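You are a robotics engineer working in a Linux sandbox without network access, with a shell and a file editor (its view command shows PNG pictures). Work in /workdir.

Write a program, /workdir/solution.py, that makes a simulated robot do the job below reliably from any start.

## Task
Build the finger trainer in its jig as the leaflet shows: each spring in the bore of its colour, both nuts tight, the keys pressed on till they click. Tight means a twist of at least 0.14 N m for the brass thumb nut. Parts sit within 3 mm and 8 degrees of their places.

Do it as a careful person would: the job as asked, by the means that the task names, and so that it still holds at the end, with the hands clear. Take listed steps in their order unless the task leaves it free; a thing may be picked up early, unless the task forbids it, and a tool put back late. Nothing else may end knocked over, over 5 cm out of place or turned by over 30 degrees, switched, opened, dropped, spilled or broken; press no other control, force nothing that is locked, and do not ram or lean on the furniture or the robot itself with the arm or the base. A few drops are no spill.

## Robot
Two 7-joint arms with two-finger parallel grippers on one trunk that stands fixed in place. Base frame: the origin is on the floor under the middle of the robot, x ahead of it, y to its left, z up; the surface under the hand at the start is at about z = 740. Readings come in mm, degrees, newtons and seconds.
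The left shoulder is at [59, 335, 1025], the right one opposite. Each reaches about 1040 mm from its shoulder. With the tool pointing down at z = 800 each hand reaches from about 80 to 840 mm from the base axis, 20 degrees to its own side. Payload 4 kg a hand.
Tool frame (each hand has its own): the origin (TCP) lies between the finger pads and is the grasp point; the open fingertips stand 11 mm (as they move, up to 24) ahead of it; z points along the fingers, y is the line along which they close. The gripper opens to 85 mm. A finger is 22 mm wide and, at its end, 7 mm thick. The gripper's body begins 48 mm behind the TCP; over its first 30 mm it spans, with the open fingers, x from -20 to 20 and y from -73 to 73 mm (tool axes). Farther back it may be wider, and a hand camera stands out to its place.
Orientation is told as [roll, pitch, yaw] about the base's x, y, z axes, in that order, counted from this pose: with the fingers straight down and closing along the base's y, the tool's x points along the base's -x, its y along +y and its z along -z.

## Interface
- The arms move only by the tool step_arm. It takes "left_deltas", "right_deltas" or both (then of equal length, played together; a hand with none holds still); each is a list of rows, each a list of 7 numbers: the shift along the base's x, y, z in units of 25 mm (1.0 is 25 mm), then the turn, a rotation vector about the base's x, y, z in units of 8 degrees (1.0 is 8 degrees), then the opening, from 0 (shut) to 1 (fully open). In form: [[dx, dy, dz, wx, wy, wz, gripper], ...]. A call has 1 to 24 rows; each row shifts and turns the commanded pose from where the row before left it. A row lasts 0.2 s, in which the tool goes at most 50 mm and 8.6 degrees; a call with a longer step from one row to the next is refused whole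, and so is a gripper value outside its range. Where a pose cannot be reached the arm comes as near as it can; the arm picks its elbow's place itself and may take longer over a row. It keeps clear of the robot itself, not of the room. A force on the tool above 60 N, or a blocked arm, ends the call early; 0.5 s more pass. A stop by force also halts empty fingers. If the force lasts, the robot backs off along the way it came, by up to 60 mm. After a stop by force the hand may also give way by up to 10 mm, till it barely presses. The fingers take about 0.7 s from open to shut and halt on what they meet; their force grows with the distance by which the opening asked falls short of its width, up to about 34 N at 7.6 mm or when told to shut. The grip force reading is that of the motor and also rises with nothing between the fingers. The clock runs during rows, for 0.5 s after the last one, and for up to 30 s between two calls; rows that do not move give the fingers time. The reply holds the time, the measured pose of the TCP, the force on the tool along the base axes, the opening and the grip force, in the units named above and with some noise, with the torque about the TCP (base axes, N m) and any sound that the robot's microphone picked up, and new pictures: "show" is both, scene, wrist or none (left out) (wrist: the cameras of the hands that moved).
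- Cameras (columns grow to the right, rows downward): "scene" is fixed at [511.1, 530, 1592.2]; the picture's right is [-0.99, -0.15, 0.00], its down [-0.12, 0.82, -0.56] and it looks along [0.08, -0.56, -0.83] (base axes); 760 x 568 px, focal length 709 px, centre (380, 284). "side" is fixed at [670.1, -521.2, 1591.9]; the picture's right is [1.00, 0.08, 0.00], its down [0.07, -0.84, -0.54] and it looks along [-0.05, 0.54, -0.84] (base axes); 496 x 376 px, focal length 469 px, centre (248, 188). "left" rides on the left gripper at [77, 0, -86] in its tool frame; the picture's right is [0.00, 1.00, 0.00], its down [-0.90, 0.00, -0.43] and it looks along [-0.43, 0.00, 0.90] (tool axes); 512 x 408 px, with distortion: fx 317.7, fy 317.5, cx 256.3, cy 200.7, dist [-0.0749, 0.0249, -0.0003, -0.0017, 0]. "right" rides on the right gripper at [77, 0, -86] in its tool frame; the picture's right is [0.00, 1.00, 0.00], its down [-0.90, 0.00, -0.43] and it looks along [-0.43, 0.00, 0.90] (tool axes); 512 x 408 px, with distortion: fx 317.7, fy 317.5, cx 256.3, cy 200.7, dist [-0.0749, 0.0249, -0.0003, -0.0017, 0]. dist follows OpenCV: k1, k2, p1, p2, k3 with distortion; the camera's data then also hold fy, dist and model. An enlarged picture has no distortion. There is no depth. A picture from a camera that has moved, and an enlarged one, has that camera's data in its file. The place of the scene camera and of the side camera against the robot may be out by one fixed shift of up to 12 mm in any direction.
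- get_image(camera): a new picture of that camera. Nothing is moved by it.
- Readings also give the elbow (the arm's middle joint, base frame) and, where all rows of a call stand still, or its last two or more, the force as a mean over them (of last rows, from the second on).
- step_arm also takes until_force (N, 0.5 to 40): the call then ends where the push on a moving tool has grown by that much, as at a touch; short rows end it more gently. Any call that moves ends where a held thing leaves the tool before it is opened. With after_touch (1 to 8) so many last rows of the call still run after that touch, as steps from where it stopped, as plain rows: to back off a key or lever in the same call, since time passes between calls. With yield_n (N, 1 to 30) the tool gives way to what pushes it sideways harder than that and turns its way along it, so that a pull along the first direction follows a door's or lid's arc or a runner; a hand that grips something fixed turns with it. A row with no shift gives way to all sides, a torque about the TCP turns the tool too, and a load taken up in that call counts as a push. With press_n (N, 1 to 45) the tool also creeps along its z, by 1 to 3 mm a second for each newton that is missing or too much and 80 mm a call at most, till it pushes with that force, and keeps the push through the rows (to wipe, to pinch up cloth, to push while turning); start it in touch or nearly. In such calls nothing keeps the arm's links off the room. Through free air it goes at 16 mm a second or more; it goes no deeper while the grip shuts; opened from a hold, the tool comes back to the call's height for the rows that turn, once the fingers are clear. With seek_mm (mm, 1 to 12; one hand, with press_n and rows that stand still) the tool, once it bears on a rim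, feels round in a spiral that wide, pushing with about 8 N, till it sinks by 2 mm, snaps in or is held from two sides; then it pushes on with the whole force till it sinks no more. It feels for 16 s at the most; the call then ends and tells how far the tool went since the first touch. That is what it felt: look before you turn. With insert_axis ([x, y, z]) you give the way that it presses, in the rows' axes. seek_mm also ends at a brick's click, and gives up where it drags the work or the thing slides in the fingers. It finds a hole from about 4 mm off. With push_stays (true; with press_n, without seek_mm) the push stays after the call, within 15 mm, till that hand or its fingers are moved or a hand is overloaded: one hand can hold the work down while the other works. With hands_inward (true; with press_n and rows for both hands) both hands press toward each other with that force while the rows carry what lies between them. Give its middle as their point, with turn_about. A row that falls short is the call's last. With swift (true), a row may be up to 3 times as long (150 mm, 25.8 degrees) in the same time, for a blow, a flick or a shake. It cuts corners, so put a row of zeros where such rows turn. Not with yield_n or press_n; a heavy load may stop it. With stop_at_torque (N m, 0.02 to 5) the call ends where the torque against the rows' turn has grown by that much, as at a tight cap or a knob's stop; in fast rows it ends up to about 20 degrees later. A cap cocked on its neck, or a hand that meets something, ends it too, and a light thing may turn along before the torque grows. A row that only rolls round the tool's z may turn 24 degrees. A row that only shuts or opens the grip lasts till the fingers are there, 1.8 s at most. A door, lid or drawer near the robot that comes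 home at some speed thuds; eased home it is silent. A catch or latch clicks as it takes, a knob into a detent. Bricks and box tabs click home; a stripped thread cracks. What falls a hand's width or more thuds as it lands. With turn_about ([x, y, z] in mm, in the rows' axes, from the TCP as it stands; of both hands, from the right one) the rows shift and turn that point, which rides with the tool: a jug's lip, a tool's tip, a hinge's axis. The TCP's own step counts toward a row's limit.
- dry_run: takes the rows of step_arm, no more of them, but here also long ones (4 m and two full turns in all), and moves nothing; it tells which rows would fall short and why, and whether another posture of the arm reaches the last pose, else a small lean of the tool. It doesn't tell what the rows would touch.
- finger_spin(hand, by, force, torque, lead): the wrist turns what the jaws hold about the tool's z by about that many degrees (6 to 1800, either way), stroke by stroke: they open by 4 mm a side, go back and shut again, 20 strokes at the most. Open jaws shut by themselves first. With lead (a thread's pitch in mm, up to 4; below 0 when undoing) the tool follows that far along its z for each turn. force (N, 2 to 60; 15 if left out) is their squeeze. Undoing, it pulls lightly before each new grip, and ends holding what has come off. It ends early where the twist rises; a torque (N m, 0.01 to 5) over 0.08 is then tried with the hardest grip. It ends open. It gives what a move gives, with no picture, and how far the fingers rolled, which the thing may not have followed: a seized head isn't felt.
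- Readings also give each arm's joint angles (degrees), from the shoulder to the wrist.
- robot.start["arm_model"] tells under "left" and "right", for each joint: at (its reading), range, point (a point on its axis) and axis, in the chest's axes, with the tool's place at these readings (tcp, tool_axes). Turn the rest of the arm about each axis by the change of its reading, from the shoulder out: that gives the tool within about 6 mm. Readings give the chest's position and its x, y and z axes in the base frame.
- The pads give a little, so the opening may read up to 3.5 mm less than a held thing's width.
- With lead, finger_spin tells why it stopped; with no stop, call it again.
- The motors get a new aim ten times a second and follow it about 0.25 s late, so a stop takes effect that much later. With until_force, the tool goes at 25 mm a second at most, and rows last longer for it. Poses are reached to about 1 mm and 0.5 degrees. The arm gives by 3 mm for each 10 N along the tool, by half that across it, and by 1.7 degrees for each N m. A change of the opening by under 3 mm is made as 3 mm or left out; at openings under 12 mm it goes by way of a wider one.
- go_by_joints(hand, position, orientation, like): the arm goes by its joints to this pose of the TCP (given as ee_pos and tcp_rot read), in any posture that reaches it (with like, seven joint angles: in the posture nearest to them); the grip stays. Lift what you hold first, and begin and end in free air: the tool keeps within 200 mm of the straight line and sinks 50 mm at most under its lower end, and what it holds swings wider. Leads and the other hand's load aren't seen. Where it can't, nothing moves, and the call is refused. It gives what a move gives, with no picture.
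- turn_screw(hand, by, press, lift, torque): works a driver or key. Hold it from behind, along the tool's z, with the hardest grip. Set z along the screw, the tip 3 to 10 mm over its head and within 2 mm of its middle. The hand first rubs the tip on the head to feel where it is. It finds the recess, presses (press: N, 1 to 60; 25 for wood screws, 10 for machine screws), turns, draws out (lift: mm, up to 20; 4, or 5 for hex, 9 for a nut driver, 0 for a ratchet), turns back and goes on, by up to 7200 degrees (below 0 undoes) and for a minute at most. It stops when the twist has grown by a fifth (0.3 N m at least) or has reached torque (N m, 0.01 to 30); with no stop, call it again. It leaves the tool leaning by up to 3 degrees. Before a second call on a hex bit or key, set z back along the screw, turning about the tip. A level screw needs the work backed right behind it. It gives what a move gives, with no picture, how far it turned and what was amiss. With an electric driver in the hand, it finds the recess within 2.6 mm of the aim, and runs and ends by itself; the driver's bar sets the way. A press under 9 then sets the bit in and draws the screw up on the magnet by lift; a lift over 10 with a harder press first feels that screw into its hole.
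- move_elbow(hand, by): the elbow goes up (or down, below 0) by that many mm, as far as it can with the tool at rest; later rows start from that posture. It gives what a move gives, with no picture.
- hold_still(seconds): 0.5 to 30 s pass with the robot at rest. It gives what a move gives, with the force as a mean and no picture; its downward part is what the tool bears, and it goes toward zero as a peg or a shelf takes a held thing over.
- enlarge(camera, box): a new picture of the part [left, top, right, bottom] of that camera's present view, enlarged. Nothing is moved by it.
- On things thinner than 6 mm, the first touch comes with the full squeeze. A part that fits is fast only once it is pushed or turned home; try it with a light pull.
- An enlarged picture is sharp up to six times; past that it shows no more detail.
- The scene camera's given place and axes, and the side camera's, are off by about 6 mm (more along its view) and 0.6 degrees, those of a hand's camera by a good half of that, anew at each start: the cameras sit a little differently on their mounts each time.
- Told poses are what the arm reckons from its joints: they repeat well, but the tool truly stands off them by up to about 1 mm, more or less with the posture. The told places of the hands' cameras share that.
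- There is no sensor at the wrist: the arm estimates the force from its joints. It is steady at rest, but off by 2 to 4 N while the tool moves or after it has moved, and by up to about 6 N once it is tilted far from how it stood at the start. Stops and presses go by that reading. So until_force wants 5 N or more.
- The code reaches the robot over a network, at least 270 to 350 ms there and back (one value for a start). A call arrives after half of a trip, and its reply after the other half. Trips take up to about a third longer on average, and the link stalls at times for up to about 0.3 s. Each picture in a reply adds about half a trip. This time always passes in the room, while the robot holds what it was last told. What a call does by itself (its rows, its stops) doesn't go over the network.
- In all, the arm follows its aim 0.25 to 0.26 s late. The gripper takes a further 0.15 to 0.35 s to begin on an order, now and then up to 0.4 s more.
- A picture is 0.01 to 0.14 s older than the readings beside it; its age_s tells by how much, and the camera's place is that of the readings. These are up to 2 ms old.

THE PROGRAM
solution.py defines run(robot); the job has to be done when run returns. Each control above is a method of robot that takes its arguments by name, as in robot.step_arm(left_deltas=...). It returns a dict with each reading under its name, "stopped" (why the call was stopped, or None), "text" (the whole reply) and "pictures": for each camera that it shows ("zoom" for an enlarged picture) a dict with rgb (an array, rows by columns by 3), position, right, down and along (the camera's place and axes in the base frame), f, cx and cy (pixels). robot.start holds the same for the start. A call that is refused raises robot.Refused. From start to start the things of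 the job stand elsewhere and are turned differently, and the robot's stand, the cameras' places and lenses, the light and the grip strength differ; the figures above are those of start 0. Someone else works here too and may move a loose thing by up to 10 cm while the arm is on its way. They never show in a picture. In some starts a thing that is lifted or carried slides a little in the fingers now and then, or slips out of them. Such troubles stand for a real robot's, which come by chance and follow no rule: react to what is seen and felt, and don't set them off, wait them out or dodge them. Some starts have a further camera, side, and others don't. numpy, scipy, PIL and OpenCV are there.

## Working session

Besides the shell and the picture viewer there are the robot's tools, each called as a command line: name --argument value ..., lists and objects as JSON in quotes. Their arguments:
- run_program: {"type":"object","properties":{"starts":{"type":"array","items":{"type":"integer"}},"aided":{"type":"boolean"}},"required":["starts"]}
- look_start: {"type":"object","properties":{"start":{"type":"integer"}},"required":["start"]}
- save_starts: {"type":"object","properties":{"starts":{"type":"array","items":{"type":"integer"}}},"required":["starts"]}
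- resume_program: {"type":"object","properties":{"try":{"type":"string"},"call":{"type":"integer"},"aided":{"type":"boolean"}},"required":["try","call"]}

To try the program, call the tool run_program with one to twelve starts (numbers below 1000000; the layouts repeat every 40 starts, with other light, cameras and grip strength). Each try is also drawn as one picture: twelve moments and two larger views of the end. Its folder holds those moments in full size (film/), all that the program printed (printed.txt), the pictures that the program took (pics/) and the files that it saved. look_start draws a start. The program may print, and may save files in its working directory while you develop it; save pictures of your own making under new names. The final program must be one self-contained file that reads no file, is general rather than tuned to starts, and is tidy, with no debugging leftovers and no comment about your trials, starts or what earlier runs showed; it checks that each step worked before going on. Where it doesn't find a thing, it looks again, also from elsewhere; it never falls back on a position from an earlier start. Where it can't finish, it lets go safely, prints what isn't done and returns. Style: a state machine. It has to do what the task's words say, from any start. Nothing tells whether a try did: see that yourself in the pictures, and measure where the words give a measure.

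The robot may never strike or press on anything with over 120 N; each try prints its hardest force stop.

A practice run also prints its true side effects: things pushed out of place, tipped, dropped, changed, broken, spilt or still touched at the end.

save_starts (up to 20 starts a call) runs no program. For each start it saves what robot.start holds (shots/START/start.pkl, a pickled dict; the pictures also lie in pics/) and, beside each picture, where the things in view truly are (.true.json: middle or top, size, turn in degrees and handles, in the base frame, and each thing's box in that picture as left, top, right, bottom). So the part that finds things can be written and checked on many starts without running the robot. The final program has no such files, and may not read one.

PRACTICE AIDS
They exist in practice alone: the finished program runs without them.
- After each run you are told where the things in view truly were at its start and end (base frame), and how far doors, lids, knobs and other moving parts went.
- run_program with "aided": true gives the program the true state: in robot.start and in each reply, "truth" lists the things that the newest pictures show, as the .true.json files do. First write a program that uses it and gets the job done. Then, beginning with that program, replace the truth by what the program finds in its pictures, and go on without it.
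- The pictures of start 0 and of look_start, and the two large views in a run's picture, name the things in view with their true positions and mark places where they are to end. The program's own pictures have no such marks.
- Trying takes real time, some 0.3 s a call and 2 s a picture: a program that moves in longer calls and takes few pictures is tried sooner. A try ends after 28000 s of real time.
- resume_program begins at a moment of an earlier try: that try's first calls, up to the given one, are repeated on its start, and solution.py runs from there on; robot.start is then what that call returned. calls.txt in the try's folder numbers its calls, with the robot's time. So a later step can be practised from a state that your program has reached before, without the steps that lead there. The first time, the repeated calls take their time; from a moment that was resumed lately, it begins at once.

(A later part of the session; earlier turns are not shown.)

```bash
cd /workdir && cat src/a_geometry.py src/b_vision.py
```

```text
from collections import Counter
from dataclasses import dataclass, replace
from enum import Enum
from functools import cache
from itertools import islice, product, takewhile
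from typing import Callable

import cv2
import numpy as np
from scipy.ndimage import gaussian_filter1d
from scipy.spatial.transform import Rotation

# ----------------------------------------------------------------------------
# Geometry.  Lengths are in mm, angles in degrees, poses are 4 x 4 matrices.
# ----------------------------------------------------------------------------

X, Y, Z = np.eye(3)
FINGERS_DOWN = np.diag([-1.0, 1.0, -1.0])


def turn(axis, degrees):
    return Rotation.from_rotvec(unit(axis) * degrees, degrees=True).as_matrix()


def turn_vector(matrix):
    return Rotation.from_matrix(matrix).as_rotvec(degrees=True)


def unit(vector):
    vector = np.asarray(vector, float)
    return vector / (np.linalg.norm(vector, axis=-1, keepdims=True) + 1e-12)


def norm(vector):
    return float(np.linalg.norm(vector))


def pose(place=(0, 0, 0), axes=None):
    matrix = np.eye(4)
    matrix[:3, 3] = place
    if axes is not None:
        matrix[:3, :3] = axes
    return matrix


def small_pose(six):
    return pose(six[:3], Rotation.from_rotvec(six[3:], degrees=True).as_matrix())


def step_between(start, end):
    """The shift and the turn vector, in the base's axes, from one pose to another."""
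    return np.r_[end[:3, 3] - start[:3, 3], turn_vector(end[:3, :3] @ start[:3, :3].T)]


def stepped(start, step):
    return pose(start[:3, 3] + step[:3], small_pose(step)[:3, :3] @ start[:3, :3])


def inverse(matrix):
    return np.linalg.inv(matrix)


def apply(matrix, points):
    return np.asarray(points, float) @ matrix[:3, :3].T + matrix[:3, 3]


def apply_each(matrices, points):
    return np.einsum("cij,nj->cni", matrices[:, :3, :3], points) + matrices[:, None, :3, 3]


def place_of(matrix):
    return matrix[:3, 3].copy()


def shifted(matrix, shift):
    return pose(shift) @ matrix


def heading(vector):
    return float(np.degrees(np.arctan2(vector[1], vector[0])))


def wrap(degrees):
    return (degrees + 180.0) % 360.0 - 180.0


def angle_between(a, b):
    return float(np.degrees(np.arccos(np.clip(unit(a) @ unit(b), -1, 1))))


def tilt_of(matrix):
    return angle_between(matrix[:3, 2], Z)


def attitude(yaw, pitch=0.0, roll=0.0):
    """Tool axes.  The pitch, about the closing line, leans the wrist to the camera's side."""
    return turn(Z, yaw) @ turn(X, roll) @ turn(Y, -pitch) @ FINGERS_DOWN


def attitude_angles(axes):
    x, y, z = (axes @ FINGERS_DOWN).T
    return np.degrees([np.arctan2(-y[0], y[1]), np.arctan2(x[2], z[2]), np.arcsin(np.clip(y[2], -1, 1))])


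def tool_angles(tool):
    """What a reading calls the orientation of a pose."""
    return Rotation.from_matrix(tool[:3, :3] @ FINGERS_DOWN).as_euler("xyz", degrees=True)


def corners(where, half_length, half_width, height, foot=0.0):
    return apply(where, list(product((-half_length, half_length), (-half_width, half_width), (foot, height))))


def box_distance(points, where, half_length, half_width, height):
    """How far each point lies outside a box that stands on the table; below 0 inside."""
    local = apply(inverse(where), points)
    beyond = np.stack([abs(local[..., 0]) - half_length, abs(local[..., 1]) - half_width,
                       local[..., 2] - height], -1)
    return np.linalg.norm(np.maximum(beyond, 0), axis=-1) + np.minimum(beyond.max(-1), 0)


def hidden_by(eye, points, where, low, high):
    """Which of the lines of sight from the eye to the points pass through a box."""
    start = apply(inverse(where), eye)
    rays = apply(inverse(where), points) - start
    rays = np.where(np.abs(rays) < 1e-6, 1e-6, rays)
    a, b = (np.array(low) - start) / rays, (np.array(high) - start) / rays
    enter, leave = np.minimum(a, b).max(-1), np.maximum(a, b).min(-1)
    return (enter < leave) & (enter < 1) & (leave > 0)


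# ----------------------------------------------------------------------------
# Pictures, and the fitting of outlines to them
# ----------------------------------------------------------------------------

CAMERA_TILT = 25.49
CAMERA_MOUNT = pose([76.76, 0.0, -86.69], turn(Y, -CAMERA_TILT) @ turn(Z, 90))
CAMERA_SIZE = np.array([512.0, 408.0])
PAD_HALF_WIDTH, PAD_LENGTH, PAD_THICKNESS, PAD_RUBBER = 11.0, 37.35, 6.66, 1.64


def fingertip_reach(opening):
    """How far the fingertips stand ahead of the TCP; they swing on links."""
    return float(np.sqrt(57.49 ** 2 - (opening / 2 - 5.5) ** 2) - 33.3)


def finger_boxes(tool, opening):
    """Boxes round the pads and their links, each a pose with two opposite corners."""
    half, tip = opening / 2, fingertip_reach(opening)
    return [(tool, (-x, side * (half + inner), tip - back), (x, side * (half + outer), tip - front))
            for x, inner, outer, back, front in ((11.5, -0.6, 8, 38, -0.3), (8, 7, 19, 38, 8), (15, 1, 30, 70, 38))
            for side in (1, -1)]


# Colours are told against the table's mat, which cancels light and colour cast.
# The arguments are logarithms: red over green, blue over green, and brightness.
COLOURS = {
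    "mat": lambda r, b, light: (abs(r - b) < 0.11) & (abs(b) < 0.12),
    "orange": lambda r, b, light: (r > 0.47) & (b < -0.52) & (light > -0.7),
    "wood": lambda r, b, light: (r > 0.27) & (r < 0.5) & (b < -0.33) & (b > -0.2 - 1.2 * r),
    "white": lambda r, b, light: (r - b > 0.12) & (r - b < 0.54) & (r > 0) & (light > -0.2),
    "brass": lambda r, b, light: ((r > 0.1) & (r < 0.6) & (b < -0.24 - 1.2 * r)) | ((r - b > 0.2) & (light > 0.35)),
    "teal": lambda r, b, light: (r < -0.27) & (abs(b + 0.07) < 0.2),
    "yellow": lambda r, b, light: (r > 0.1) & (r < 0.48) & (b < -0.24 - 1.2 * r),
    "red": lambda r, b, light: (r > 0.55) & (b > -0.1 - 0.5 * r),
    "green": lambda r, b, light: (r < 0.05) & (b < -0.3),
    "blue": lambda r, b, light: b > 0.14,
}


def told_camera(picture):
    axes = np.stack([picture["right"], picture["down"], picture["along"]], 1)
    return pose(picture["position"], Rotation.from_matrix(axes).as_matrix())


class View:
    """A picture of a hand's camera, with the camera's and the tool's pose."""

    def __init__(self, picture, mount, opening, mat=None, told_mount=CAMERA_MOUNT):
        self.rgb, self.mat = picture["rgb"], mat
        self.focal = np.array([picture["f"], picture.get("fy", picture["f"])], float)
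        self.centre = np.array([picture["cx"], picture["cy"]], float) - 0.5
        self.distortion = np.array(picture.get("dist", np.zeros(5)), float)
        self.tool = told_camera(picture) @ inverse(told_mount)
        self.camera = self.tool @ mount
        self.opening, self.screens = opening, finger_boxes(self.tool, opening)
        self.smooth = cv2.GaussianBlur(self.rgb.astype(np.float32), (0, 0), 1.0)
        self.light = cv2.GaussianBlur((self.rgb.astype(np.float32) / 255) ** 2.2, (0, 0), 1.0)

    @property
    def eye(self):
        return place_of(self.camera)

    def project(self, points):
        seen = apply(inverse(self.camera), points)
        depth = np.maximum(seen[..., 2], 1.0)
        x, y = np.clip(seen[..., 0] / depth, -2, 2), np.clip(seen[..., 1] / depth, -2, 2)
        k1, k2, p1, p2, _ = self.distortion
        r2 = x * x + y * y
        gain = 1 + k1 * r2 + k2 * r2 * r2
        bent = np.stack([x * gain + 2 * p1 * x * y + p2 * (r2 + 2 * x * x),
                         y * gain + p1 * (r2 + 2 * y * y) + 2 * p2 * x * y], -1)
        return self.centre + self.focal * bent

    def point_at(self, pixels, height):
        """Where the rays of these pixels meet the level plane at that height."""
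        bent = (np.asarray(pixels, float) - self.centre) / self.focal
        straight = bent
        for _ in range(4):
            r2 = (straight ** 2).sum(-1, keepdims=True)
            straight = bent / (1 + self.distortion[0] * r2 + self.distortion[1] * r2 * r2)
        rays = np.concatenate([straight, np.ones_like(straight[..., :1])], -1) @ self.camera[:3, :3].T
        return self.eye + rays * (height - self.eye[2]) / np.minimum(rays[..., 2:], -0.05)

    def scale_at(self, point):
        """Pixels for each mm at that point."""
        return self.focal[0] / max(apply(inverse(self.camera), point)[2], 1.0)

    def shows(self, points, margin=4):
        """Which points lie in the picture, and not behind the fingers or what they hold."""
        pixels = self.project(points)
        size = np.array(self.rgb.shape[1::-1])
        inside = ((pixels > margin) & (pixels < size - margin)).all(-1)
        for box in self.screens:
            inside &= ~hidden_by(self.eye, points, *box)
        return inside

    def sample(self, image, pixels):
        """Values of an image of this view at pixels of any shape (..., 2)."""
        flat = pixels.reshape(-1, 2).astype(np.float32)
        rows = -(-len(flat) // 1024)
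        padded = np.zeros((rows * 1024, 2), np.float32)
        padded[:len(flat)] = flat
        values = cv2.remap(image, padded.reshape(rows, 1024, 2), None, cv2.INTER_LINEAR,
                           borderMode=cv2.BORDER_REPLICATE)
        return values.reshape(rows * 1024, -1)[:len(flat)].reshape(pixels.shape[:-1] + image.shape[2:])

    @property
    def free_rows(self):
        """How many of the picture's rows, from its top, are clear of the fingers."""
        corner = apply(self.tool, [PAD_HALF_WIDTH, 0, fingertip_reach(self.opening)])
        return int(np.clip(self.project(corner)[1] - 5, 1, len(self.rgb)))

    def mat_colour(self):
        tones = np.log(self.smooth[:self.free_rows:2, ::2].reshape(-1, 3) + 4)
        blueness = tones[:, 2] - tones[:, 0]
        return np.median(tones[abs(blueness - np.percentile(blueness, 70)) < 0.1], 0)

    def is_colour(self, name, values):
        red, green, blue = np.moveaxis(np.log(values + 4) - self.mat, -1, 0)
        burnt_out = values[..., 1] > 230
        return COLOURS[name](red - green, blue - green, green + burnt_out)

    def mask(self, name):
        return self.is_colour(name, self.smooth)

    def share(self, name, points):
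        """The share of the points in view that have this colour."""
        points = points[self.shows(points, 1)]
        if len(points) == 0:
            return 0.0
        return float(self.is_colour(name, self.sample(self.smooth, self.project(points))).mean())

    def covered_by(self, points, margin=0.0):
        """A mask of the pixels that the points' hull takes up, widened by a margin in mm."""
        hull = cv2.convexHull(np.round(self.project(points)).astype(np.int32))
        mask = np.zeros(self.rgb.shape[:2], np.uint8)
        cv2.fillConvexPoly(mask, hull, 1)
        cv2.polylines(mask, [hull], True, 1, 1 + int(2 * margin * self.scale_at(points.mean(0))))
        return mask > 0


def line(start, end, count):
    """Points of an edge, each with the edge's direction: an array (count, 2, 3)."""
    start, end = np.array(start, float), np.array(end, float)
    along = (np.arange(count)[:, None] + 0.5) / count
    return np.stack([start + (end - start) * along, np.tile(unit(end - start), (count, 1))], 1)


def arc(centre, radius, count, middle=0.0, half_span=180.0):
    angles = np.radians(middle + half_span * (2 * (np.arange(count) + 0.5) / count - 1))
    cos, sin, flat = np.cos(angles), np.sin(angles), np.zeros(count)
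    return np.stack([np.array(centre, float) + radius * np.stack([cos, sin, flat], 1),
                     np.stack([-sin, cos, flat], 1)], 1)


def edges_in_view(view, outline, where):
    """The outline's points in the part's own axes that this view can show."""
    edges = np.concatenate(outline(apply(inverse(where), view.eye)))
    return edges[view.shows(apply(where, edges[:, 0]))]


def pixel_normals(view, edges, where):
    pixels = view.project(apply(where, edges[:, 0]))
    along = unit(view.project(apply(where, edges[:, 0] + 0.1 * edges[:, 1])) - pixels)
    return pixels, np.stack([along[:, 1], -along[:, 0]], 1)


def nearest_edges(view, pixels, normals, reach):
    """For each pixel, the strongest edge within reach along its normal."""
    reach = max(3, int(reach))
    steps = np.arange(-reach - 3, reach + 4)
    along = np.stack([-normals[:, 1], normals[:, 0]], 1)
    grid = (pixels[:, None, None] + normals[:, None, None] * steps[None, :, None, None]
            + along[:, None, None] * np.arange(-2, 3)[None, None, :, None])
    profile = view.sample(view.light, grid).mean(2)
    slope = np.linalg.norm(gaussian_filter1d(profile, 1.0, axis=1, order=1), axis=2)
    contrast = 116 * slope / (gaussian_filter1d(profile.mean(2), 2.0, axis=1) + 0.004) ** 0.55
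    merit = np.sqrt(contrast) * np.exp(-0.5 * (steps / reach) ** 2)
    merit[:, 1:-1] *= (slope[:, 1:-1] >= slope[:, 2:]) & (slope[:, 1:-1] >= slope[:, :-2])
    merit[:, :3] = merit[:, -3:] = 0
    rows, best = np.arange(len(pixels)), merit.argmax(1).clip(1, len(steps) - 2)
    before, peak, after = (slope[rows, best + k] for k in (-1, 0, 1))
    offset = steps[best] + np.clip(0.5 * (before - after) / (before - 2 * peak + after - 1e-12), -1, 1)
    return pixels + normals * offset[:, None], (merit[rows, best] > 0) & (contrast[rows, best] > 1.0)


def best_match(view, outline, guess, candidates, slack=0.35):
    """Of the candidate poses, the one whose outline lies best on the picture's edges."""
    edges = edges_in_view(view, outline, guess)
    if len(edges) < 8:
        return guess
    blur = max(1.0, slack * view.scale_at(place_of(guess)))
    tone = cv2.GaussianBlur(view.smooth, (0, 0), blur)
    slopes = [cv2.Sobel(tone, cv2.CV_32F, *order) * blur / 8 for order in ((1, 0), (0, 1))]
    _, normals = pixel_normals(view, edges, guess)
    pixels = view.project(apply_each(candidates, edges[:, 0]))
    gx, gy = (view.sample(slope, pixels) for slope in slopes)
    across = np.linalg.norm(gx * normals[:, :1] + gy * normals[:, 1:], axis=-1)
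    along = np.linalg.norm(gx * normals[:, 1:] - gy * normals[:, :1], axis=-1)
    merit = np.maximum(across - along, 0) / (across + 6.0)
    return candidates[merit.mean(1).argmax()]


def pose_grid(guess, pivot, *ranges):
    """Poses round a guess; each range is (which of the six freedoms, reach, step)."""
    axes = [np.arange(-round(reach / step), round(reach / step) + 1) * step for _, reach, step in ranges]
    mesh = np.stack(np.meshgrid(*axes, indexing="ij"), -1).reshape(-1, len(ranges))
    six = np.zeros((len(mesh), 6))
    six[:, [freedom for freedom, _, _ in ranges]] = mesh
    moves = np.tile(np.eye(4), (len(mesh), 1, 1))
    moves[:, :3, 3] = six[:, :3]
    moves[:, :3, :3] = Rotation.from_rotvec(six[:, 3:], degrees=True).as_matrix()
    return pivot @ moves @ inverse(pivot) @ guess


def fit_outline(sightings, guess, spread, pivot=None, reaches=(1.2, 0.8, 0.5, 0.4)):
    """Refines a pose so that outlines lie on the edges of their pictures.

    sightings are pairs of a view and an outline.  spread tells how far the pose
    may be off, as three shifts and three turns in the pivot's axes.  Returns
    the pose and the share of the outline that found its edge.
    """
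    pivot = guess if pivot is None else pivot
    stiffness = 1 / np.maximum(np.asarray(spread, float), 1e-3) ** 2
    six = np.zeros(6)

    def moved(by):
        return pivot @ small_pose(by) @ inverse(pivot) @ guess

    for reach in reaches:
        pairs, total = [], 0
        for view, outline in sightings:
            edges = edges_in_view(view, outline, moved(six))
            if len(edges) == 0:
                continue
            scale = view.scale_at(apply(moved(six), edges[:, 0].mean(0)))
            pixels, normals = pixel_normals(view, edges, moved(six))
            found, good = nearest_edges(view, pixels, normals, reach * scale)
            pairs.append((view, edges[good, 0], found[good], normals[good] / scale))
            close = max(0.25, 0.9 / scale)
            total += len(edges)
        if sum(len(points) for _, points, _, _ in pairs) < 8:
            return guess, 0.0

        def misses(by):
            where = moved(by)
            return np.concatenate([((view.project(apply(where, points)) - found) * normals).sum(1)
                                   for view, points, found, normals in pairs])

        for width in (reach / 2, reach / 3, reach / 3):
            miss = misses(six)
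            slope = np.stack([(misses(six + 1e-3 * step) - miss) / 1e-3 for step in np.eye(6)], 1)
            weight = 1 / (1 + (miss / width) ** 2) ** 2 / 0.2 ** 2
            six = six - np.linalg.solve(slope.T @ (slope * weight[:, None]) + np.diag(stiffness),
                                        slope.T @ (weight * miss) + stiffness * six)
    return moved(six), float((np.abs(misses(six)) < close).sum() / total)
```

```bash
cd /workdir && cat src/c_arm.py src/d_shapes.py
```

```text
# ----------------------------------------------------------------------------
# An arm with its gripper and its camera
# ----------------------------------------------------------------------------

FULL_OPENING = 85.0
WRIST_TO_TCP = 309.5
EASY_REACH, FULL_REACH = 714.0, 726.0
WIDEST_WRIST = 570.0        # keeps the forearm over the table, and off what stands beside it
WORK_PITCH, EASY_PITCHES, STEEP_PITCHES = -18.0, (-39.0, 9.0), (-61.0, 38.0)
STILL = np.zeros(6)


def finger_outline(opening):
    """The edges of both pads as their camera sees them, in the tool's axes."""
    half, tip, x = opening / 2, fingertip_reach(opening), PAD_HALF_WIDTH
    root, corner = tip - PAD_LENGTH, tip - 3.5
    edges = []
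    for side in (1, -1):
        face, rubber, back = (side * (half + depth) for depth in (0.05, PAD_RUBBER, PAD_THICKNESS))
        edges += [line((x, back, tip - 5), (x, back, root + 2), 14),
                  line((x, rubber, tip - 5), (x, rubber, root + 2), 10),
                  line((-x, face, tip - 6), (-x, face, root + 2), 14),
                  line((-5, face, tip), (5, face, tip), 6),
                  line((x, rubber, corner), (x, back - side, corner), 7),
                  line((x, rubber + side, root), (x, back - side, root), 5)]
    return lambda eye: edges


@cache
def hand_points(opening):
    """Points on the skin of the fingers, the gripper's body and the camera, in the tool's axes."""
    half, tip = opening / 2, fingertip_reach(opening)
    points = []
    for back in (0, 5, 12, 20, 30, 40, 50, 60, 72, 84, 96):
        outer = min(half + 7 + 0.46 * max(back - 4, 0), 73)
        thick = PAD_HALF_WIDTH if back < 40 else 20
        points += [(x * thick, side * y, tip - back) for x in (-1, -0.5, 0, 0.5, 1) for side in (1, -1)
                   for y in (half, (half + outer) / 2, outer)]
    points += [point for z in (-92, -120, -150) for point in arc((0, 0, z), 43, 16)[:, 0]]
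    return np.concatenate([points, corners(CAMERA_MOUNT, 15, 15, 0, -30)])


class Arm:
    def __init__(self, rig, name):
        self.rig, self.name = rig, name
        self.side = 1 if name == "left" else -1
        self.lens, self.mat = rig.robot.start["pictures"][name], None
        self.offset = np.zeros(3)       # from the told TCP to the one that goes with the pictures
        self.mount = self.told_mount = inverse(self.tool) @ told_camera(self.lens)
        self.asked_opening = min(FULL_OPENING, self.read("grip_width"))
        model = rig.robot.start["arm_model"][name]
        self.shoulder = np.array(model["point"][1]) + rig.robot.start["chest position"]
        self.first_joints = self.read("joint angles")
        self.aim, self.free_moves = self.tool, 0

    # Readings

    def read(self, what):
        value = self.rig.readings[f"{self.name}_{what}"]
        return np.array(value, float) if isinstance(value, (list, tuple)) else value

    @property
    def tool(self):
        axes = Rotation.from_euler("xyz", self.read("tcp_rot"), degrees=True).as_matrix()
        return pose(self.read("ee_pos") + self.offset, axes @ FINGERS_DOWN)

    @property
    def opening(self):
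        return self.read("grip_width")

    # Reach

    def to_wrist(self, tool):
        return apply(tool, [0, 0, -WRIST_TO_TCP]) - self.shoulder

    def stretch(self, tool):
        return norm(self.to_wrist(tool))

    def overhang(self, tool):
        """How much too far to the side the wrist stands at that pose."""
        return max(self.side * (self.to_wrist(tool) + self.shoulder)[1] - WIDEST_WRIST, 0.0)

    def twist(self, tool):
        """About how far the last joint stands from its middle at that pose."""
        return wrap(attitude_angles(tool[:3, :3])[0] - heading(self.to_wrist(tool)) - 180)

    def can_lean(self, tool):
        """The tool can lean far only with its camera toward the other arm."""
        yaw, pitch, roll = attitude_angles(tool[:3, :3])
        low, high = STEEP_PITCHES if abs(wrap(yaw - 90 * self.side)) < 25 else EASY_PITCHES
        return low < pitch < high and abs(roll) < 50

    def reaches(self, tool):
        return (self.stretch(tool) < FULL_REACH and abs(self.twist(tool)) < 152 and self.can_lean(tool)
                and self.overhang(tool) == 0)

    def drawn_in(self, tool, reach=EASY_REACH):
        """The pose, shifted level toward the shoulder as far as the reach demands."""
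        tool = shifted(tool, -Y * self.side * self.overhang(tool))
        wrist = self.to_wrist(tool)
        excess = norm(wrist[:2]) - np.sqrt(max(reach ** 2 - wrist[2] ** 2, 0))
        return shifted(tool, -unit(wrist * [1, 1, 0]) * max(excess, 0))

    # Motion

    def play(self, steps, loaded=False, **options):
        """Plays steps (a shift and a turn vector each); tells why it was stopped, or None.

        loaded says that the tool bears on something, and so stays behind its aim.
        """
        for first in range(0, len(steps), 24):
            batch = steps[first:first + 24]
            rows = [[*map(float, step / [25, 25, 25, 8, 8, 8]), self.asked_opening / FULL_OPENING] for step in batch]
            stopped = self.rig.call("step_arm", **{f"{self.name}_deltas": rows}, **options)
            for step in batch:
                self.aim = stepped(self.aim, step)
            if "show" in options:
                self.agree_with_camera()
            if stopped or not loaded:
                self.follow_aim(afresh=bool(stopped) or "press_n" in options)
            if stopped:
                return stopped
        return None

    def agree_with_camera(self):
        """Takes up the small gap between the told places of the tool and of its camera."""
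        told = told_camera(self.rig.readings["pictures"][self.name]) @ inverse(self.told_mount)
        gap = place_of(told) - place_of(self.tool)
        self.offset, self.aim = self.offset + gap, shifted(self.aim, gap)

    def follow_aim(self, afresh):
        """Keeps track of the commanded pose, round which the readings scatter."""
        gap = step_between(self.aim, self.tool)
        self.free_moves = 0 if afresh or abs(gap).max() > 2 else self.free_moves + 1
        self.aim = stepped(self.aim, gap / min(self.free_moves + 1, 5))

    def steps_to(self, poses, speed):
        steps, here, start = [], self.aim, attitude_angles(self.aim[:3, :3])
        wound = self.side * (160 - self.read("joint angles")[6])
        start[0] = wound + wrap(start[0] - wound)
        for goal in poses:
            end = attitude_angles(goal[:3, :3])
            end[0] = heading(self.to_wrist(goal)) + self.side * 180 + self.twist(goal)
            origin, way = place_of(here), place_of(goal) - place_of(here)
            count = int(np.ceil(max(norm(way) / (speed * 0.2), np.abs(end - start).sum() / 8.0, 1)))
            for share in np.arange(1, count + 1) / count:
                then = pose(origin + share * way, attitude(*(start + share * (end - start))))
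                then = self.drawn_in(then, FULL_REACH + 2)
                step = step_between(here, then)
                rows = 1 + int(norm(step[:3]) / 45)
                steps += [step / rows] * rows
                here = then
            start = end
        return steps

    def go(self, *poses, speed=170.0, rest=0, **options):
        """Goes in straight lines through the poses, at a speed in mm a second."""
        return self.play(self.steps_to(poses, speed) + [STILL] * rest, **options)

    def shift(self, by, speed=60.0, rest=0, **options):
        count = int(np.ceil(max(norm(by) / (speed * 0.2), 1)))
        return self.play([np.r_[by, 0, 0, 0] / count] * count + [STILL] * rest, **options)

    def travel(self, goal, height, **options):
        """Goes up to a height, across with the tool leaning little, and down to the goal."""
        ways = []
        for end in (self.aim, goal):
            over = shifted(end, Z * max(height - end[2, 3], 0))
            yaw, pitch, roll = attitude_angles(end[:3, :3])
            way = [over] if end[2, 3] < height - 1 else []
            if not EASY_PITCHES[0] < pitch < EASY_PITCHES[1]:
                way.append(pose(place_of(over), attitude(yaw, np.clip(pitch, *EASY_PITCHES), roll)))
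            ways.append([self.drawn_in(tool) for tool in way])
        return self.go(*ways[0], *ways[1][::-1], goal, rest=1, **options)

    @property
    def wrist_flipped(self):
        joints = self.read("joint angles")
        return abs(joints[4]) > 100 or joints[5] < 0

    def unflip(self, goal):
        """Goes by the joints to a pose in free air, in the posture that the arm had at first."""
        self.rig.call("go_by_joints", hand=self.name, position=place_of(goal).tolist(),
                      orientation=tool_angles(goal).tolist(), like=self.first_joints.tolist())
        self.follow_aim(afresh=True)

    def miss(self, goal):
        """How far the fingertips are from where a pose would have them."""
        tip = Z * fingertip_reach(self.opening)
        return apply(self.tool, tip) - apply(goal, tip)

    def settle(self, goal, speed=70.0, within=0.35):
        """Goes to a pose, and corrects till the fingertips are close to it in the level."""
        stopped = self.go(goal, speed=speed, rest=1)
        for _ in range(3):
            miss = self.miss(goal)
            if stopped or norm(miss[:2]) < within:
                break
            stopped = self.play([np.r_[-0.7 * miss, 0, 0, 0]])
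        return stopped

    def grip(self, opening):
        self.asked_opening = float(np.clip(opening, 0, FULL_OPENING))
        return self.play([STILL])

    def spin(self, degrees, lead, force, torque):
        """Turns what is between the jaws, stroke by stroke; tells why it stopped, or None."""
        stopped = self.rig.call("finger_spin", hand=self.name, by=degrees, lead=lead, force=force, torque=torque)
        self.asked_opening = self.opening
        self.follow_aim(afresh=True)
        return stopped

    # Camera

    def over(self, place, way, lean=np.eye(3)):
        """The tool's pose that has the camera that way off a place; far to the side, it looks outward."""
        axes = lean @ attitude(90 * self.side, WORK_PITCH)
        tool = pose(way - axes @ place_of(self.mount), axes)
        swing = np.degrees(self.overhang(shifted(tool, place)) / (way[2] + 200))
        return self.drawn_in(pose(place, turn(X, swing * self.side)) @ tool)

    def view(self, picture):
        return View(picture, self.mount, self.opening, self.mat, self.told_mount)

    def look(self):
        """A whole picture; it has to show mostly the mat, which sets the colours."""
        view = self.view(self.rig.robot.get_image(camera=self.name)["pictures"][self.name])
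        view.mat = self.mat = view.mat_colour()
        return view

    def look_at(self, points, margin=0.0):
        """An enlarged picture that holds the points, with a margin in mm."""
        seen = apply(inverse(self.tool @ self.mount), np.reshape(points, (-1, 3)))
        depth = np.maximum(seen[:, 2:], 20.0)
        pixels = self.lens["f"] * seen[:, :2] / depth + [self.lens["cx"], self.lens["cy"]]
        rim = self.lens["f"] * margin / depth
        low, high = (pixels - rim).min(0), (pixels + rim).max(0)
        half = np.clip(((high - low) / CAMERA_SIZE).max(), 1 / 6, 0.98) * CAMERA_SIZE / 2
        middle = np.clip((low + high) / 2, half, CAMERA_SIZE - half)
        box = [int(round(edge)) for edge in np.r_[middle - half, middle + half]]
        return self.view(self.rig.robot.enlarge(camera=self.name, box=box)["pictures"]["zoom"])

    def calibrate(self):
        """Finds how the camera sits on its mount from the fingers; tells if that worked."""
        views = []
        for opening, sides in ((FULL_OPENING, [(1,), (-1,)]), (22.0, [(1, -1)])):
            self.grip(opening)
            tip = fingertip_reach(opening)
            for shown in sides:
                pads = list(product((-PAD_HALF_WIDTH, PAD_HALF_WIDTH), np.multiply(shown, opening / 2 + 4),
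                                    (tip, tip - 34)))
                views.append(self.look_at(apply(self.tool, pads), 9))
        sightings = [(view, finger_outline(view.opening)) for view in views]
        for view in views:
            view.camera, view.screens = self.told_mount, []
        grid = pose_grid(np.eye(4), self.told_mount, (0, 10, 0.5), (1, 10, 0.5), (2, 15, 2.5))
        fingers, quality = fit_outline(sightings, best_match(*sightings[-1], np.eye(4), grid),
                                       [5, 5, 5, 0.5, 0.5, 0.5], self.told_mount, (1.5, 1.2, 0.8, 0.5, 0.4, 0.3))
        self.mount = inverse(fingers) @ self.told_mount
        return quality > 0.75


class Rig:
    """The robot with its newest readings."""

    def __init__(self, robot):
        self.robot = robot
        self.readings = robot.start
        self.clicked = False
        self.arms = self.left, self.right = Arm(self, "left"), Arm(self, "right")

    def call(self, control, **arguments):
        self.readings = getattr(self.robot, control)(**arguments)
        sounds = [row for row in self.readings["text"].splitlines() if row.startswith("heard")]
        self.clicked |= any("snap" in sound or "click" in sound for sound in sounds)
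        return self.readings["stopped"]


# ----------------------------------------------------------------------------
# The parts' shapes.  Each has its origin in the middle of its foot and z up;
# the x of the long ones points to the round end.  The jig's origin is on the
# floor of its pocket.  An outline gives the edges that show from a place.
# ----------------------------------------------------------------------------

JIG_FLOOR, JIG_DEPTH = 10.0, 14.0
JIG_BASE, JIG_BLOCK = (115.0, 40.0, 0.0), (90.0, 22.0, JIG_DEPTH)
FRAME_HEIGHT, POST_TOP, STUD_TOP, STUD_X = 34.0, 53.0, 70.0, 66.0
BORES = {"yellow": -33.0, "red": -11.0, "green": 11.0, "blue": 33.0}
PLATE_THICKNESS, PLATE_RADIUS = 6.0, 11.88
TRAY_HEIGHT = 16.0
TRAINER = (78.0, 12.0, 88.0)


def rim(eye, radius, z, count, far=False, half_span=75.0, x=0.0):
    """The stretch of a level circle that faces the eye, or lies away from it."""
    return arc((x, 0, z), radius, count, heading(eye - x * X) + 180 * far, half_span)


def flanks(eye, radius, low, high, count, x=0.0):
    """The two lines at which an upright cylinder ends as seen from the eye."""
    distance = norm((eye - x * X)[:2])
    if distance < 1.5 * radius:
        return []
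    spots = [x * X + turn(Z, heading(eye - x * X) + side * np.degrees(np.arccos(radius / distance))) @ X * radius
             for side in (1, -1)]
    return [line(spot + low * Z, spot + high * Z, count) for spot in spots]


def jig_outline(eye):
    z = JIG_DEPTH
    edges = [line((-78.65, -10, z), (-78.65, 10, z), 8), arc((STUD_X, 0, z), 12.65, 12, 0, 85)]
    for side in (1, -1):
        edges += [line((-84, side * 22, z), (84, side * 22, z), 20),
                  line((side * 90, -16, z), (side * 90, 16, z), 10),
                  line((-75, side * 12.65, z), (64, side * 12.65, z), 20)]
    return edges


def label_outline(x):
    """The coloured strips on either side of a bore."""
    z, edges = FRAME_HEIGHT + 0.2, []
    for side in (1, -1):
        edges.append(line((x - 6, side * 8.5, z), (x + 6, side * 8.5, z), 4))
        edges += [line((x + end, side * 9, z), (x + end, side * 12, z), 1) for end in (7, -7)]
    return edges


def bore_outline(eye, x=0.0):
    return [arc((x, 0, FRAME_HEIGHT), 6.92, 16), *label_outline(x)]


def post_outline(eye, x):
    return [*flanks(eye, 2.45, POST_TOP + 8, STUD_TOP - 2, 4, x), rim(eye, 8.0, POST_TOP - 1.5, 8, far=True, x=x)]


def frame_top_outline(eye, bore=bore_outline):
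    z, far = FRAME_HEIGHT, -12 * np.sign(eye[1])
    edges = [line((-78, -11, z), (-78, 11, z), 6)]
    for x in BORES.values():
        edges += bore(eye, x)
    for side in (1, -1):
        edges += [line((side * 42, far, z), (side * 58, far, z), 5), *post_outline(eye, side * STUD_X)]
    return edges


def side_label_outline(eye):
    """The coloured patches on the frame's side, where that side shows."""
    near, z, edges = 12.2 * np.sign(eye[1]), FRAME_HEIGHT, []
    for x in BORES.values():
        edges += [line((x - 6, near, z - 12), (x + 6, near, z - 12), 4)]
        edges += [line((x + end, near, z - 11), (x + end, near, z - 1), 3) for end in (7, -7)]
    return edges if abs(eye[1]) > 45 else []


def frame_outline(eye):
    near = 12.2 * np.sign(eye[1])
    foot = [line((-70, near, 0), (60, near, 0), 20)] if abs(eye[1]) > 30 else []
    return frame_top_outline(eye) + side_label_outline(eye) + foot


def filled_frame_outline(eye):
    """The frame with springs and plungers in it, which hide the bores and the far strips."""
    sides = (1, -1) if abs(eye[1]) < 25 else (np.sign(eye[1]),)
    edges = side_label_outline(eye)
    for x in BORES.values():
        edges += [line((x + end, side * 9, FRAME_HEIGHT), (x + end, side * 12, FRAME_HEIGHT), 2)
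                  for side in sides for end in (7, -7)]
        edges.append(rim(eye, 4.0, 76.5, 6, far=True, half_span=90, x=x))
    for x in (STUD_X, -STUD_X):
        edges += [arc((x, 0, STUD_TOP - 0.5), 2.2, 10), *flanks(eye, 2.45, POST_TOP + 3, STUD_TOP - 2, 4, x)]
    return edges


def built_outline(eye):
    """The frame with the plate on it, from one side."""
    near, top = PLATE_RADIUS * np.sign(eye[1]), POST_TOP + PLATE_THICKNESS
    return [*side_label_outline(eye), line((-62, near, POST_TOP), (62, near, POST_TOP), 30),
            *(line((side * 46, -near, top), (side * 55, -near, top), 5) for side in (1, -1))]


def plate_edge_outline(eye):
    z, edges = PLATE_THICKNESS, []
    for side in (1, -1):
        edges += [line((-62, side * PLATE_RADIUS, z), (62, side * PLATE_RADIUS, z), 24),
                  arc((side * STUD_X, 0, z), PLATE_RADIUS, 12, 90 - side * 90, 70)]
    return edges


def plate_outline(eye):
    holes = [arc((x, 0, PLATE_THICKNESS), 4.78, 14) for x in BORES.values()]
    holes += [arc((side * STUD_X, 0, PLATE_THICKNESS), 3.15, 10) for side in (1, -1)]
    return holes + plate_edge_outline(eye)


def stud_outline(eye):
    """A stud as it stands out of the plate; the origin is that of the frame, under the stud."""
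    plate_top = POST_TOP + PLATE_THICKNESS
    return [rim(eye, 2.45, STUD_TOP - 0.8, 10, far=True, half_span=90),
            *flanks(eye, 2.45, plate_top + 2, STUD_TOP - 1, 5), rim(eye, 3.15, plate_top, 8)]


def spring_top_outline(eye):
    return [rim(eye, 6.35, 39.2, 16, far=True, half_span=100), arc((0, 0, 39.2), 4.85, 16)]


def spring_outline(eye):
    return [*spring_top_outline(eye), rim(eye, 6.35, 0.8, 14), *flanks(eye, 6.2, 3, 37, 8)]


def plunger_top_outline(eye):
    return [arc((0, 0, 42), 2.5, 12), arc((0, 0, 40.5), 4.0, 16), *flanks(eye, 4.0, 26, 39, 4)]


def plunger_outline(eye):
    return [*plunger_top_outline(eye), rim(eye, 7.45, 13.2, 18, half_span=95)]


def nut_top_outline(eye):
    return [arc((0, 0, 24), 9.0, 24), arc((0, 0, 24), 2.8, 14)]


def nut_outline(eye):
    return [*nut_top_outline(eye), rim(eye, 7.0, 0.3, 8, half_span=50)]


def key_outline(eye):
    near = 0.4 if norm(eye[:2]) > 9.5 else 13.0     # from straight above, the top hides the foot
    return [rim(eye, 9.5, 13.0, 18, far=True, half_span=85), rim(eye, 9.5, near, 18, half_span=80),
            *flanks(eye, 9.5, 1, 12, 4)]


@dataclass(frozen=True, eq=False)
class Body:
    """A part's shape as it is known whichever way it lies."""
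    outline: Callable
    skin: dict          # for each colour, points with the way they face (zero: every way)
    rests: dict         # the tilts at which it may rest on the table, each with its middle's height
    hinge: np.ndarray   # the one of its axes that stays level as it tips over
    coiled: bool = False    # its ends are alike, and its broken edges tell less than how it fills its colour


def facing(points, way=(0, 0, 0)):
    return np.stack([points, np.tile(way, (len(points), 1))], 1)


def spots(xs, ys, z):
    return np.array(list(product(xs, ys, np.atleast_1d(z))), float)


def ring(radius, z, count=12):
    return arc((0, 0, z), radius, count)[:, 0]


def turned_body(colour, rests, profile, coiled=False):
    """A round part, from its radii and heights from foot to top."""
    radii, heights = np.array(profile, float).T
    barrels = [(r, z, z2) for (r, z), (r2, z2) in zip(profile, profile[1:]) if r == r2]

    def outline(eye):
        edges = [arc((0, 0, z), r, int(2.5 * r) + 8) for r, z in profile]
        for r, low, high in barrels:
            edges += flanks(eye, r, low + 0.5, high - 0.5, int((high - low) / 2) + 1)
        edges = np.concatenate(edges)
        rays = edges[:, :1] + unit(eye - edges[:, :1]) * np.arange(0.5, 45, 0.5)[:, None]
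        inside = np.hypot(rays[..., 0], rays[..., 1]) < np.interp(rays[..., 2], heights, radii, 0, 0) - 0.1
        return [edges[~inside.any(1)]]

    skin = np.concatenate([ring(r - 0.3, z, 8) for r, low, high in barrels for z in (low, high)])
    return Body(outline, {colour: facing(skin)}, rests, Y, coiled)


def tipped_frame_outline(eye):
    near, way = 12.1 * np.sign(eye[1]), unit(eye - FRAME_HEIGHT * Z)
    edges = []
    for x in (STUD_X, -STUD_X):
        edges += flanks(eye, 8.0, FRAME_HEIGHT + 6, POST_TOP - 2, 4, x) + flanks(eye, 2.45, POST_TOP + 5, STUD_TOP, 4, x)
    if way[2] > 0.2:
        edges += [edge for x in BORES.values() for edge in bore_outline(eye, x)]
    if abs(way[1]) > 0.2:
        edges += [*side_label_outline(eye), line((-76, near, 0), (64, near, 0), 20), line((-78, near, 1), (-78, near, 33), 6)]
    if abs(way[1]) > 0.2 and way[2] < 0.2:
        edges.append(line((-52, near, FRAME_HEIGHT), (52, near, FRAME_HEIGHT), 16))
    return edges


def label_skin(x):
    xs = (x - 6, x + 6)
    return np.concatenate([facing(spots(xs, (-11.5, 11.5), FRAME_HEIGHT), Z),
                           *(facing(spots(xs, (side * 12.2,), (23, 33)), side * Y) for side in (1, -1))])


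FRAME_BODY = Body(tipped_frame_outline, {colour: label_skin(x) for colour, x in BORES.items()},
                  {0: 35, 90: 12, -90: 12}, X)
PLATE_SKIN = np.r_[spots(np.linspace(-66, 66, 9), (-11.5, 11.5), 6), spots((-77, 77), (0,), 6)]
PLATE_BODY = Body(plate_outline, {"white": facing(PLATE_SKIN)}, {0: 3}, Y)
SPRING_BODIES = {colour: turned_body(colour, {0: 20, 90: 6.4}, ((4.85, 0), (6.35, 0), (6.35, 40), (4.85, 40)), True)
                 for colour in BORES}
PLUNGER_BODY = turned_body("white", {0: 21, 97: 6.6}, ((3, 0), (4.5, 1.5), (4.5, 12), (7.45, 13.2), (7.45, 14.8),
                                                       (4, 16), (4, 40.5), (2.5, 42)))
NUT_BODY = turned_body("brass", {0: 12, 90: 9, 180: 12}, ((2.8, 0), (7, 0), (7, 12), (9, 12), (9, 24), (2.8, 24)))
KEY_BODY = turned_body("teal", {0: 7, 90: 9.5, 180: 7},
                       ((4.25, 0), (9, 0), (9.5, 0.5), (9.5, 8), (9.5, 13), (8.5, 14)))
```

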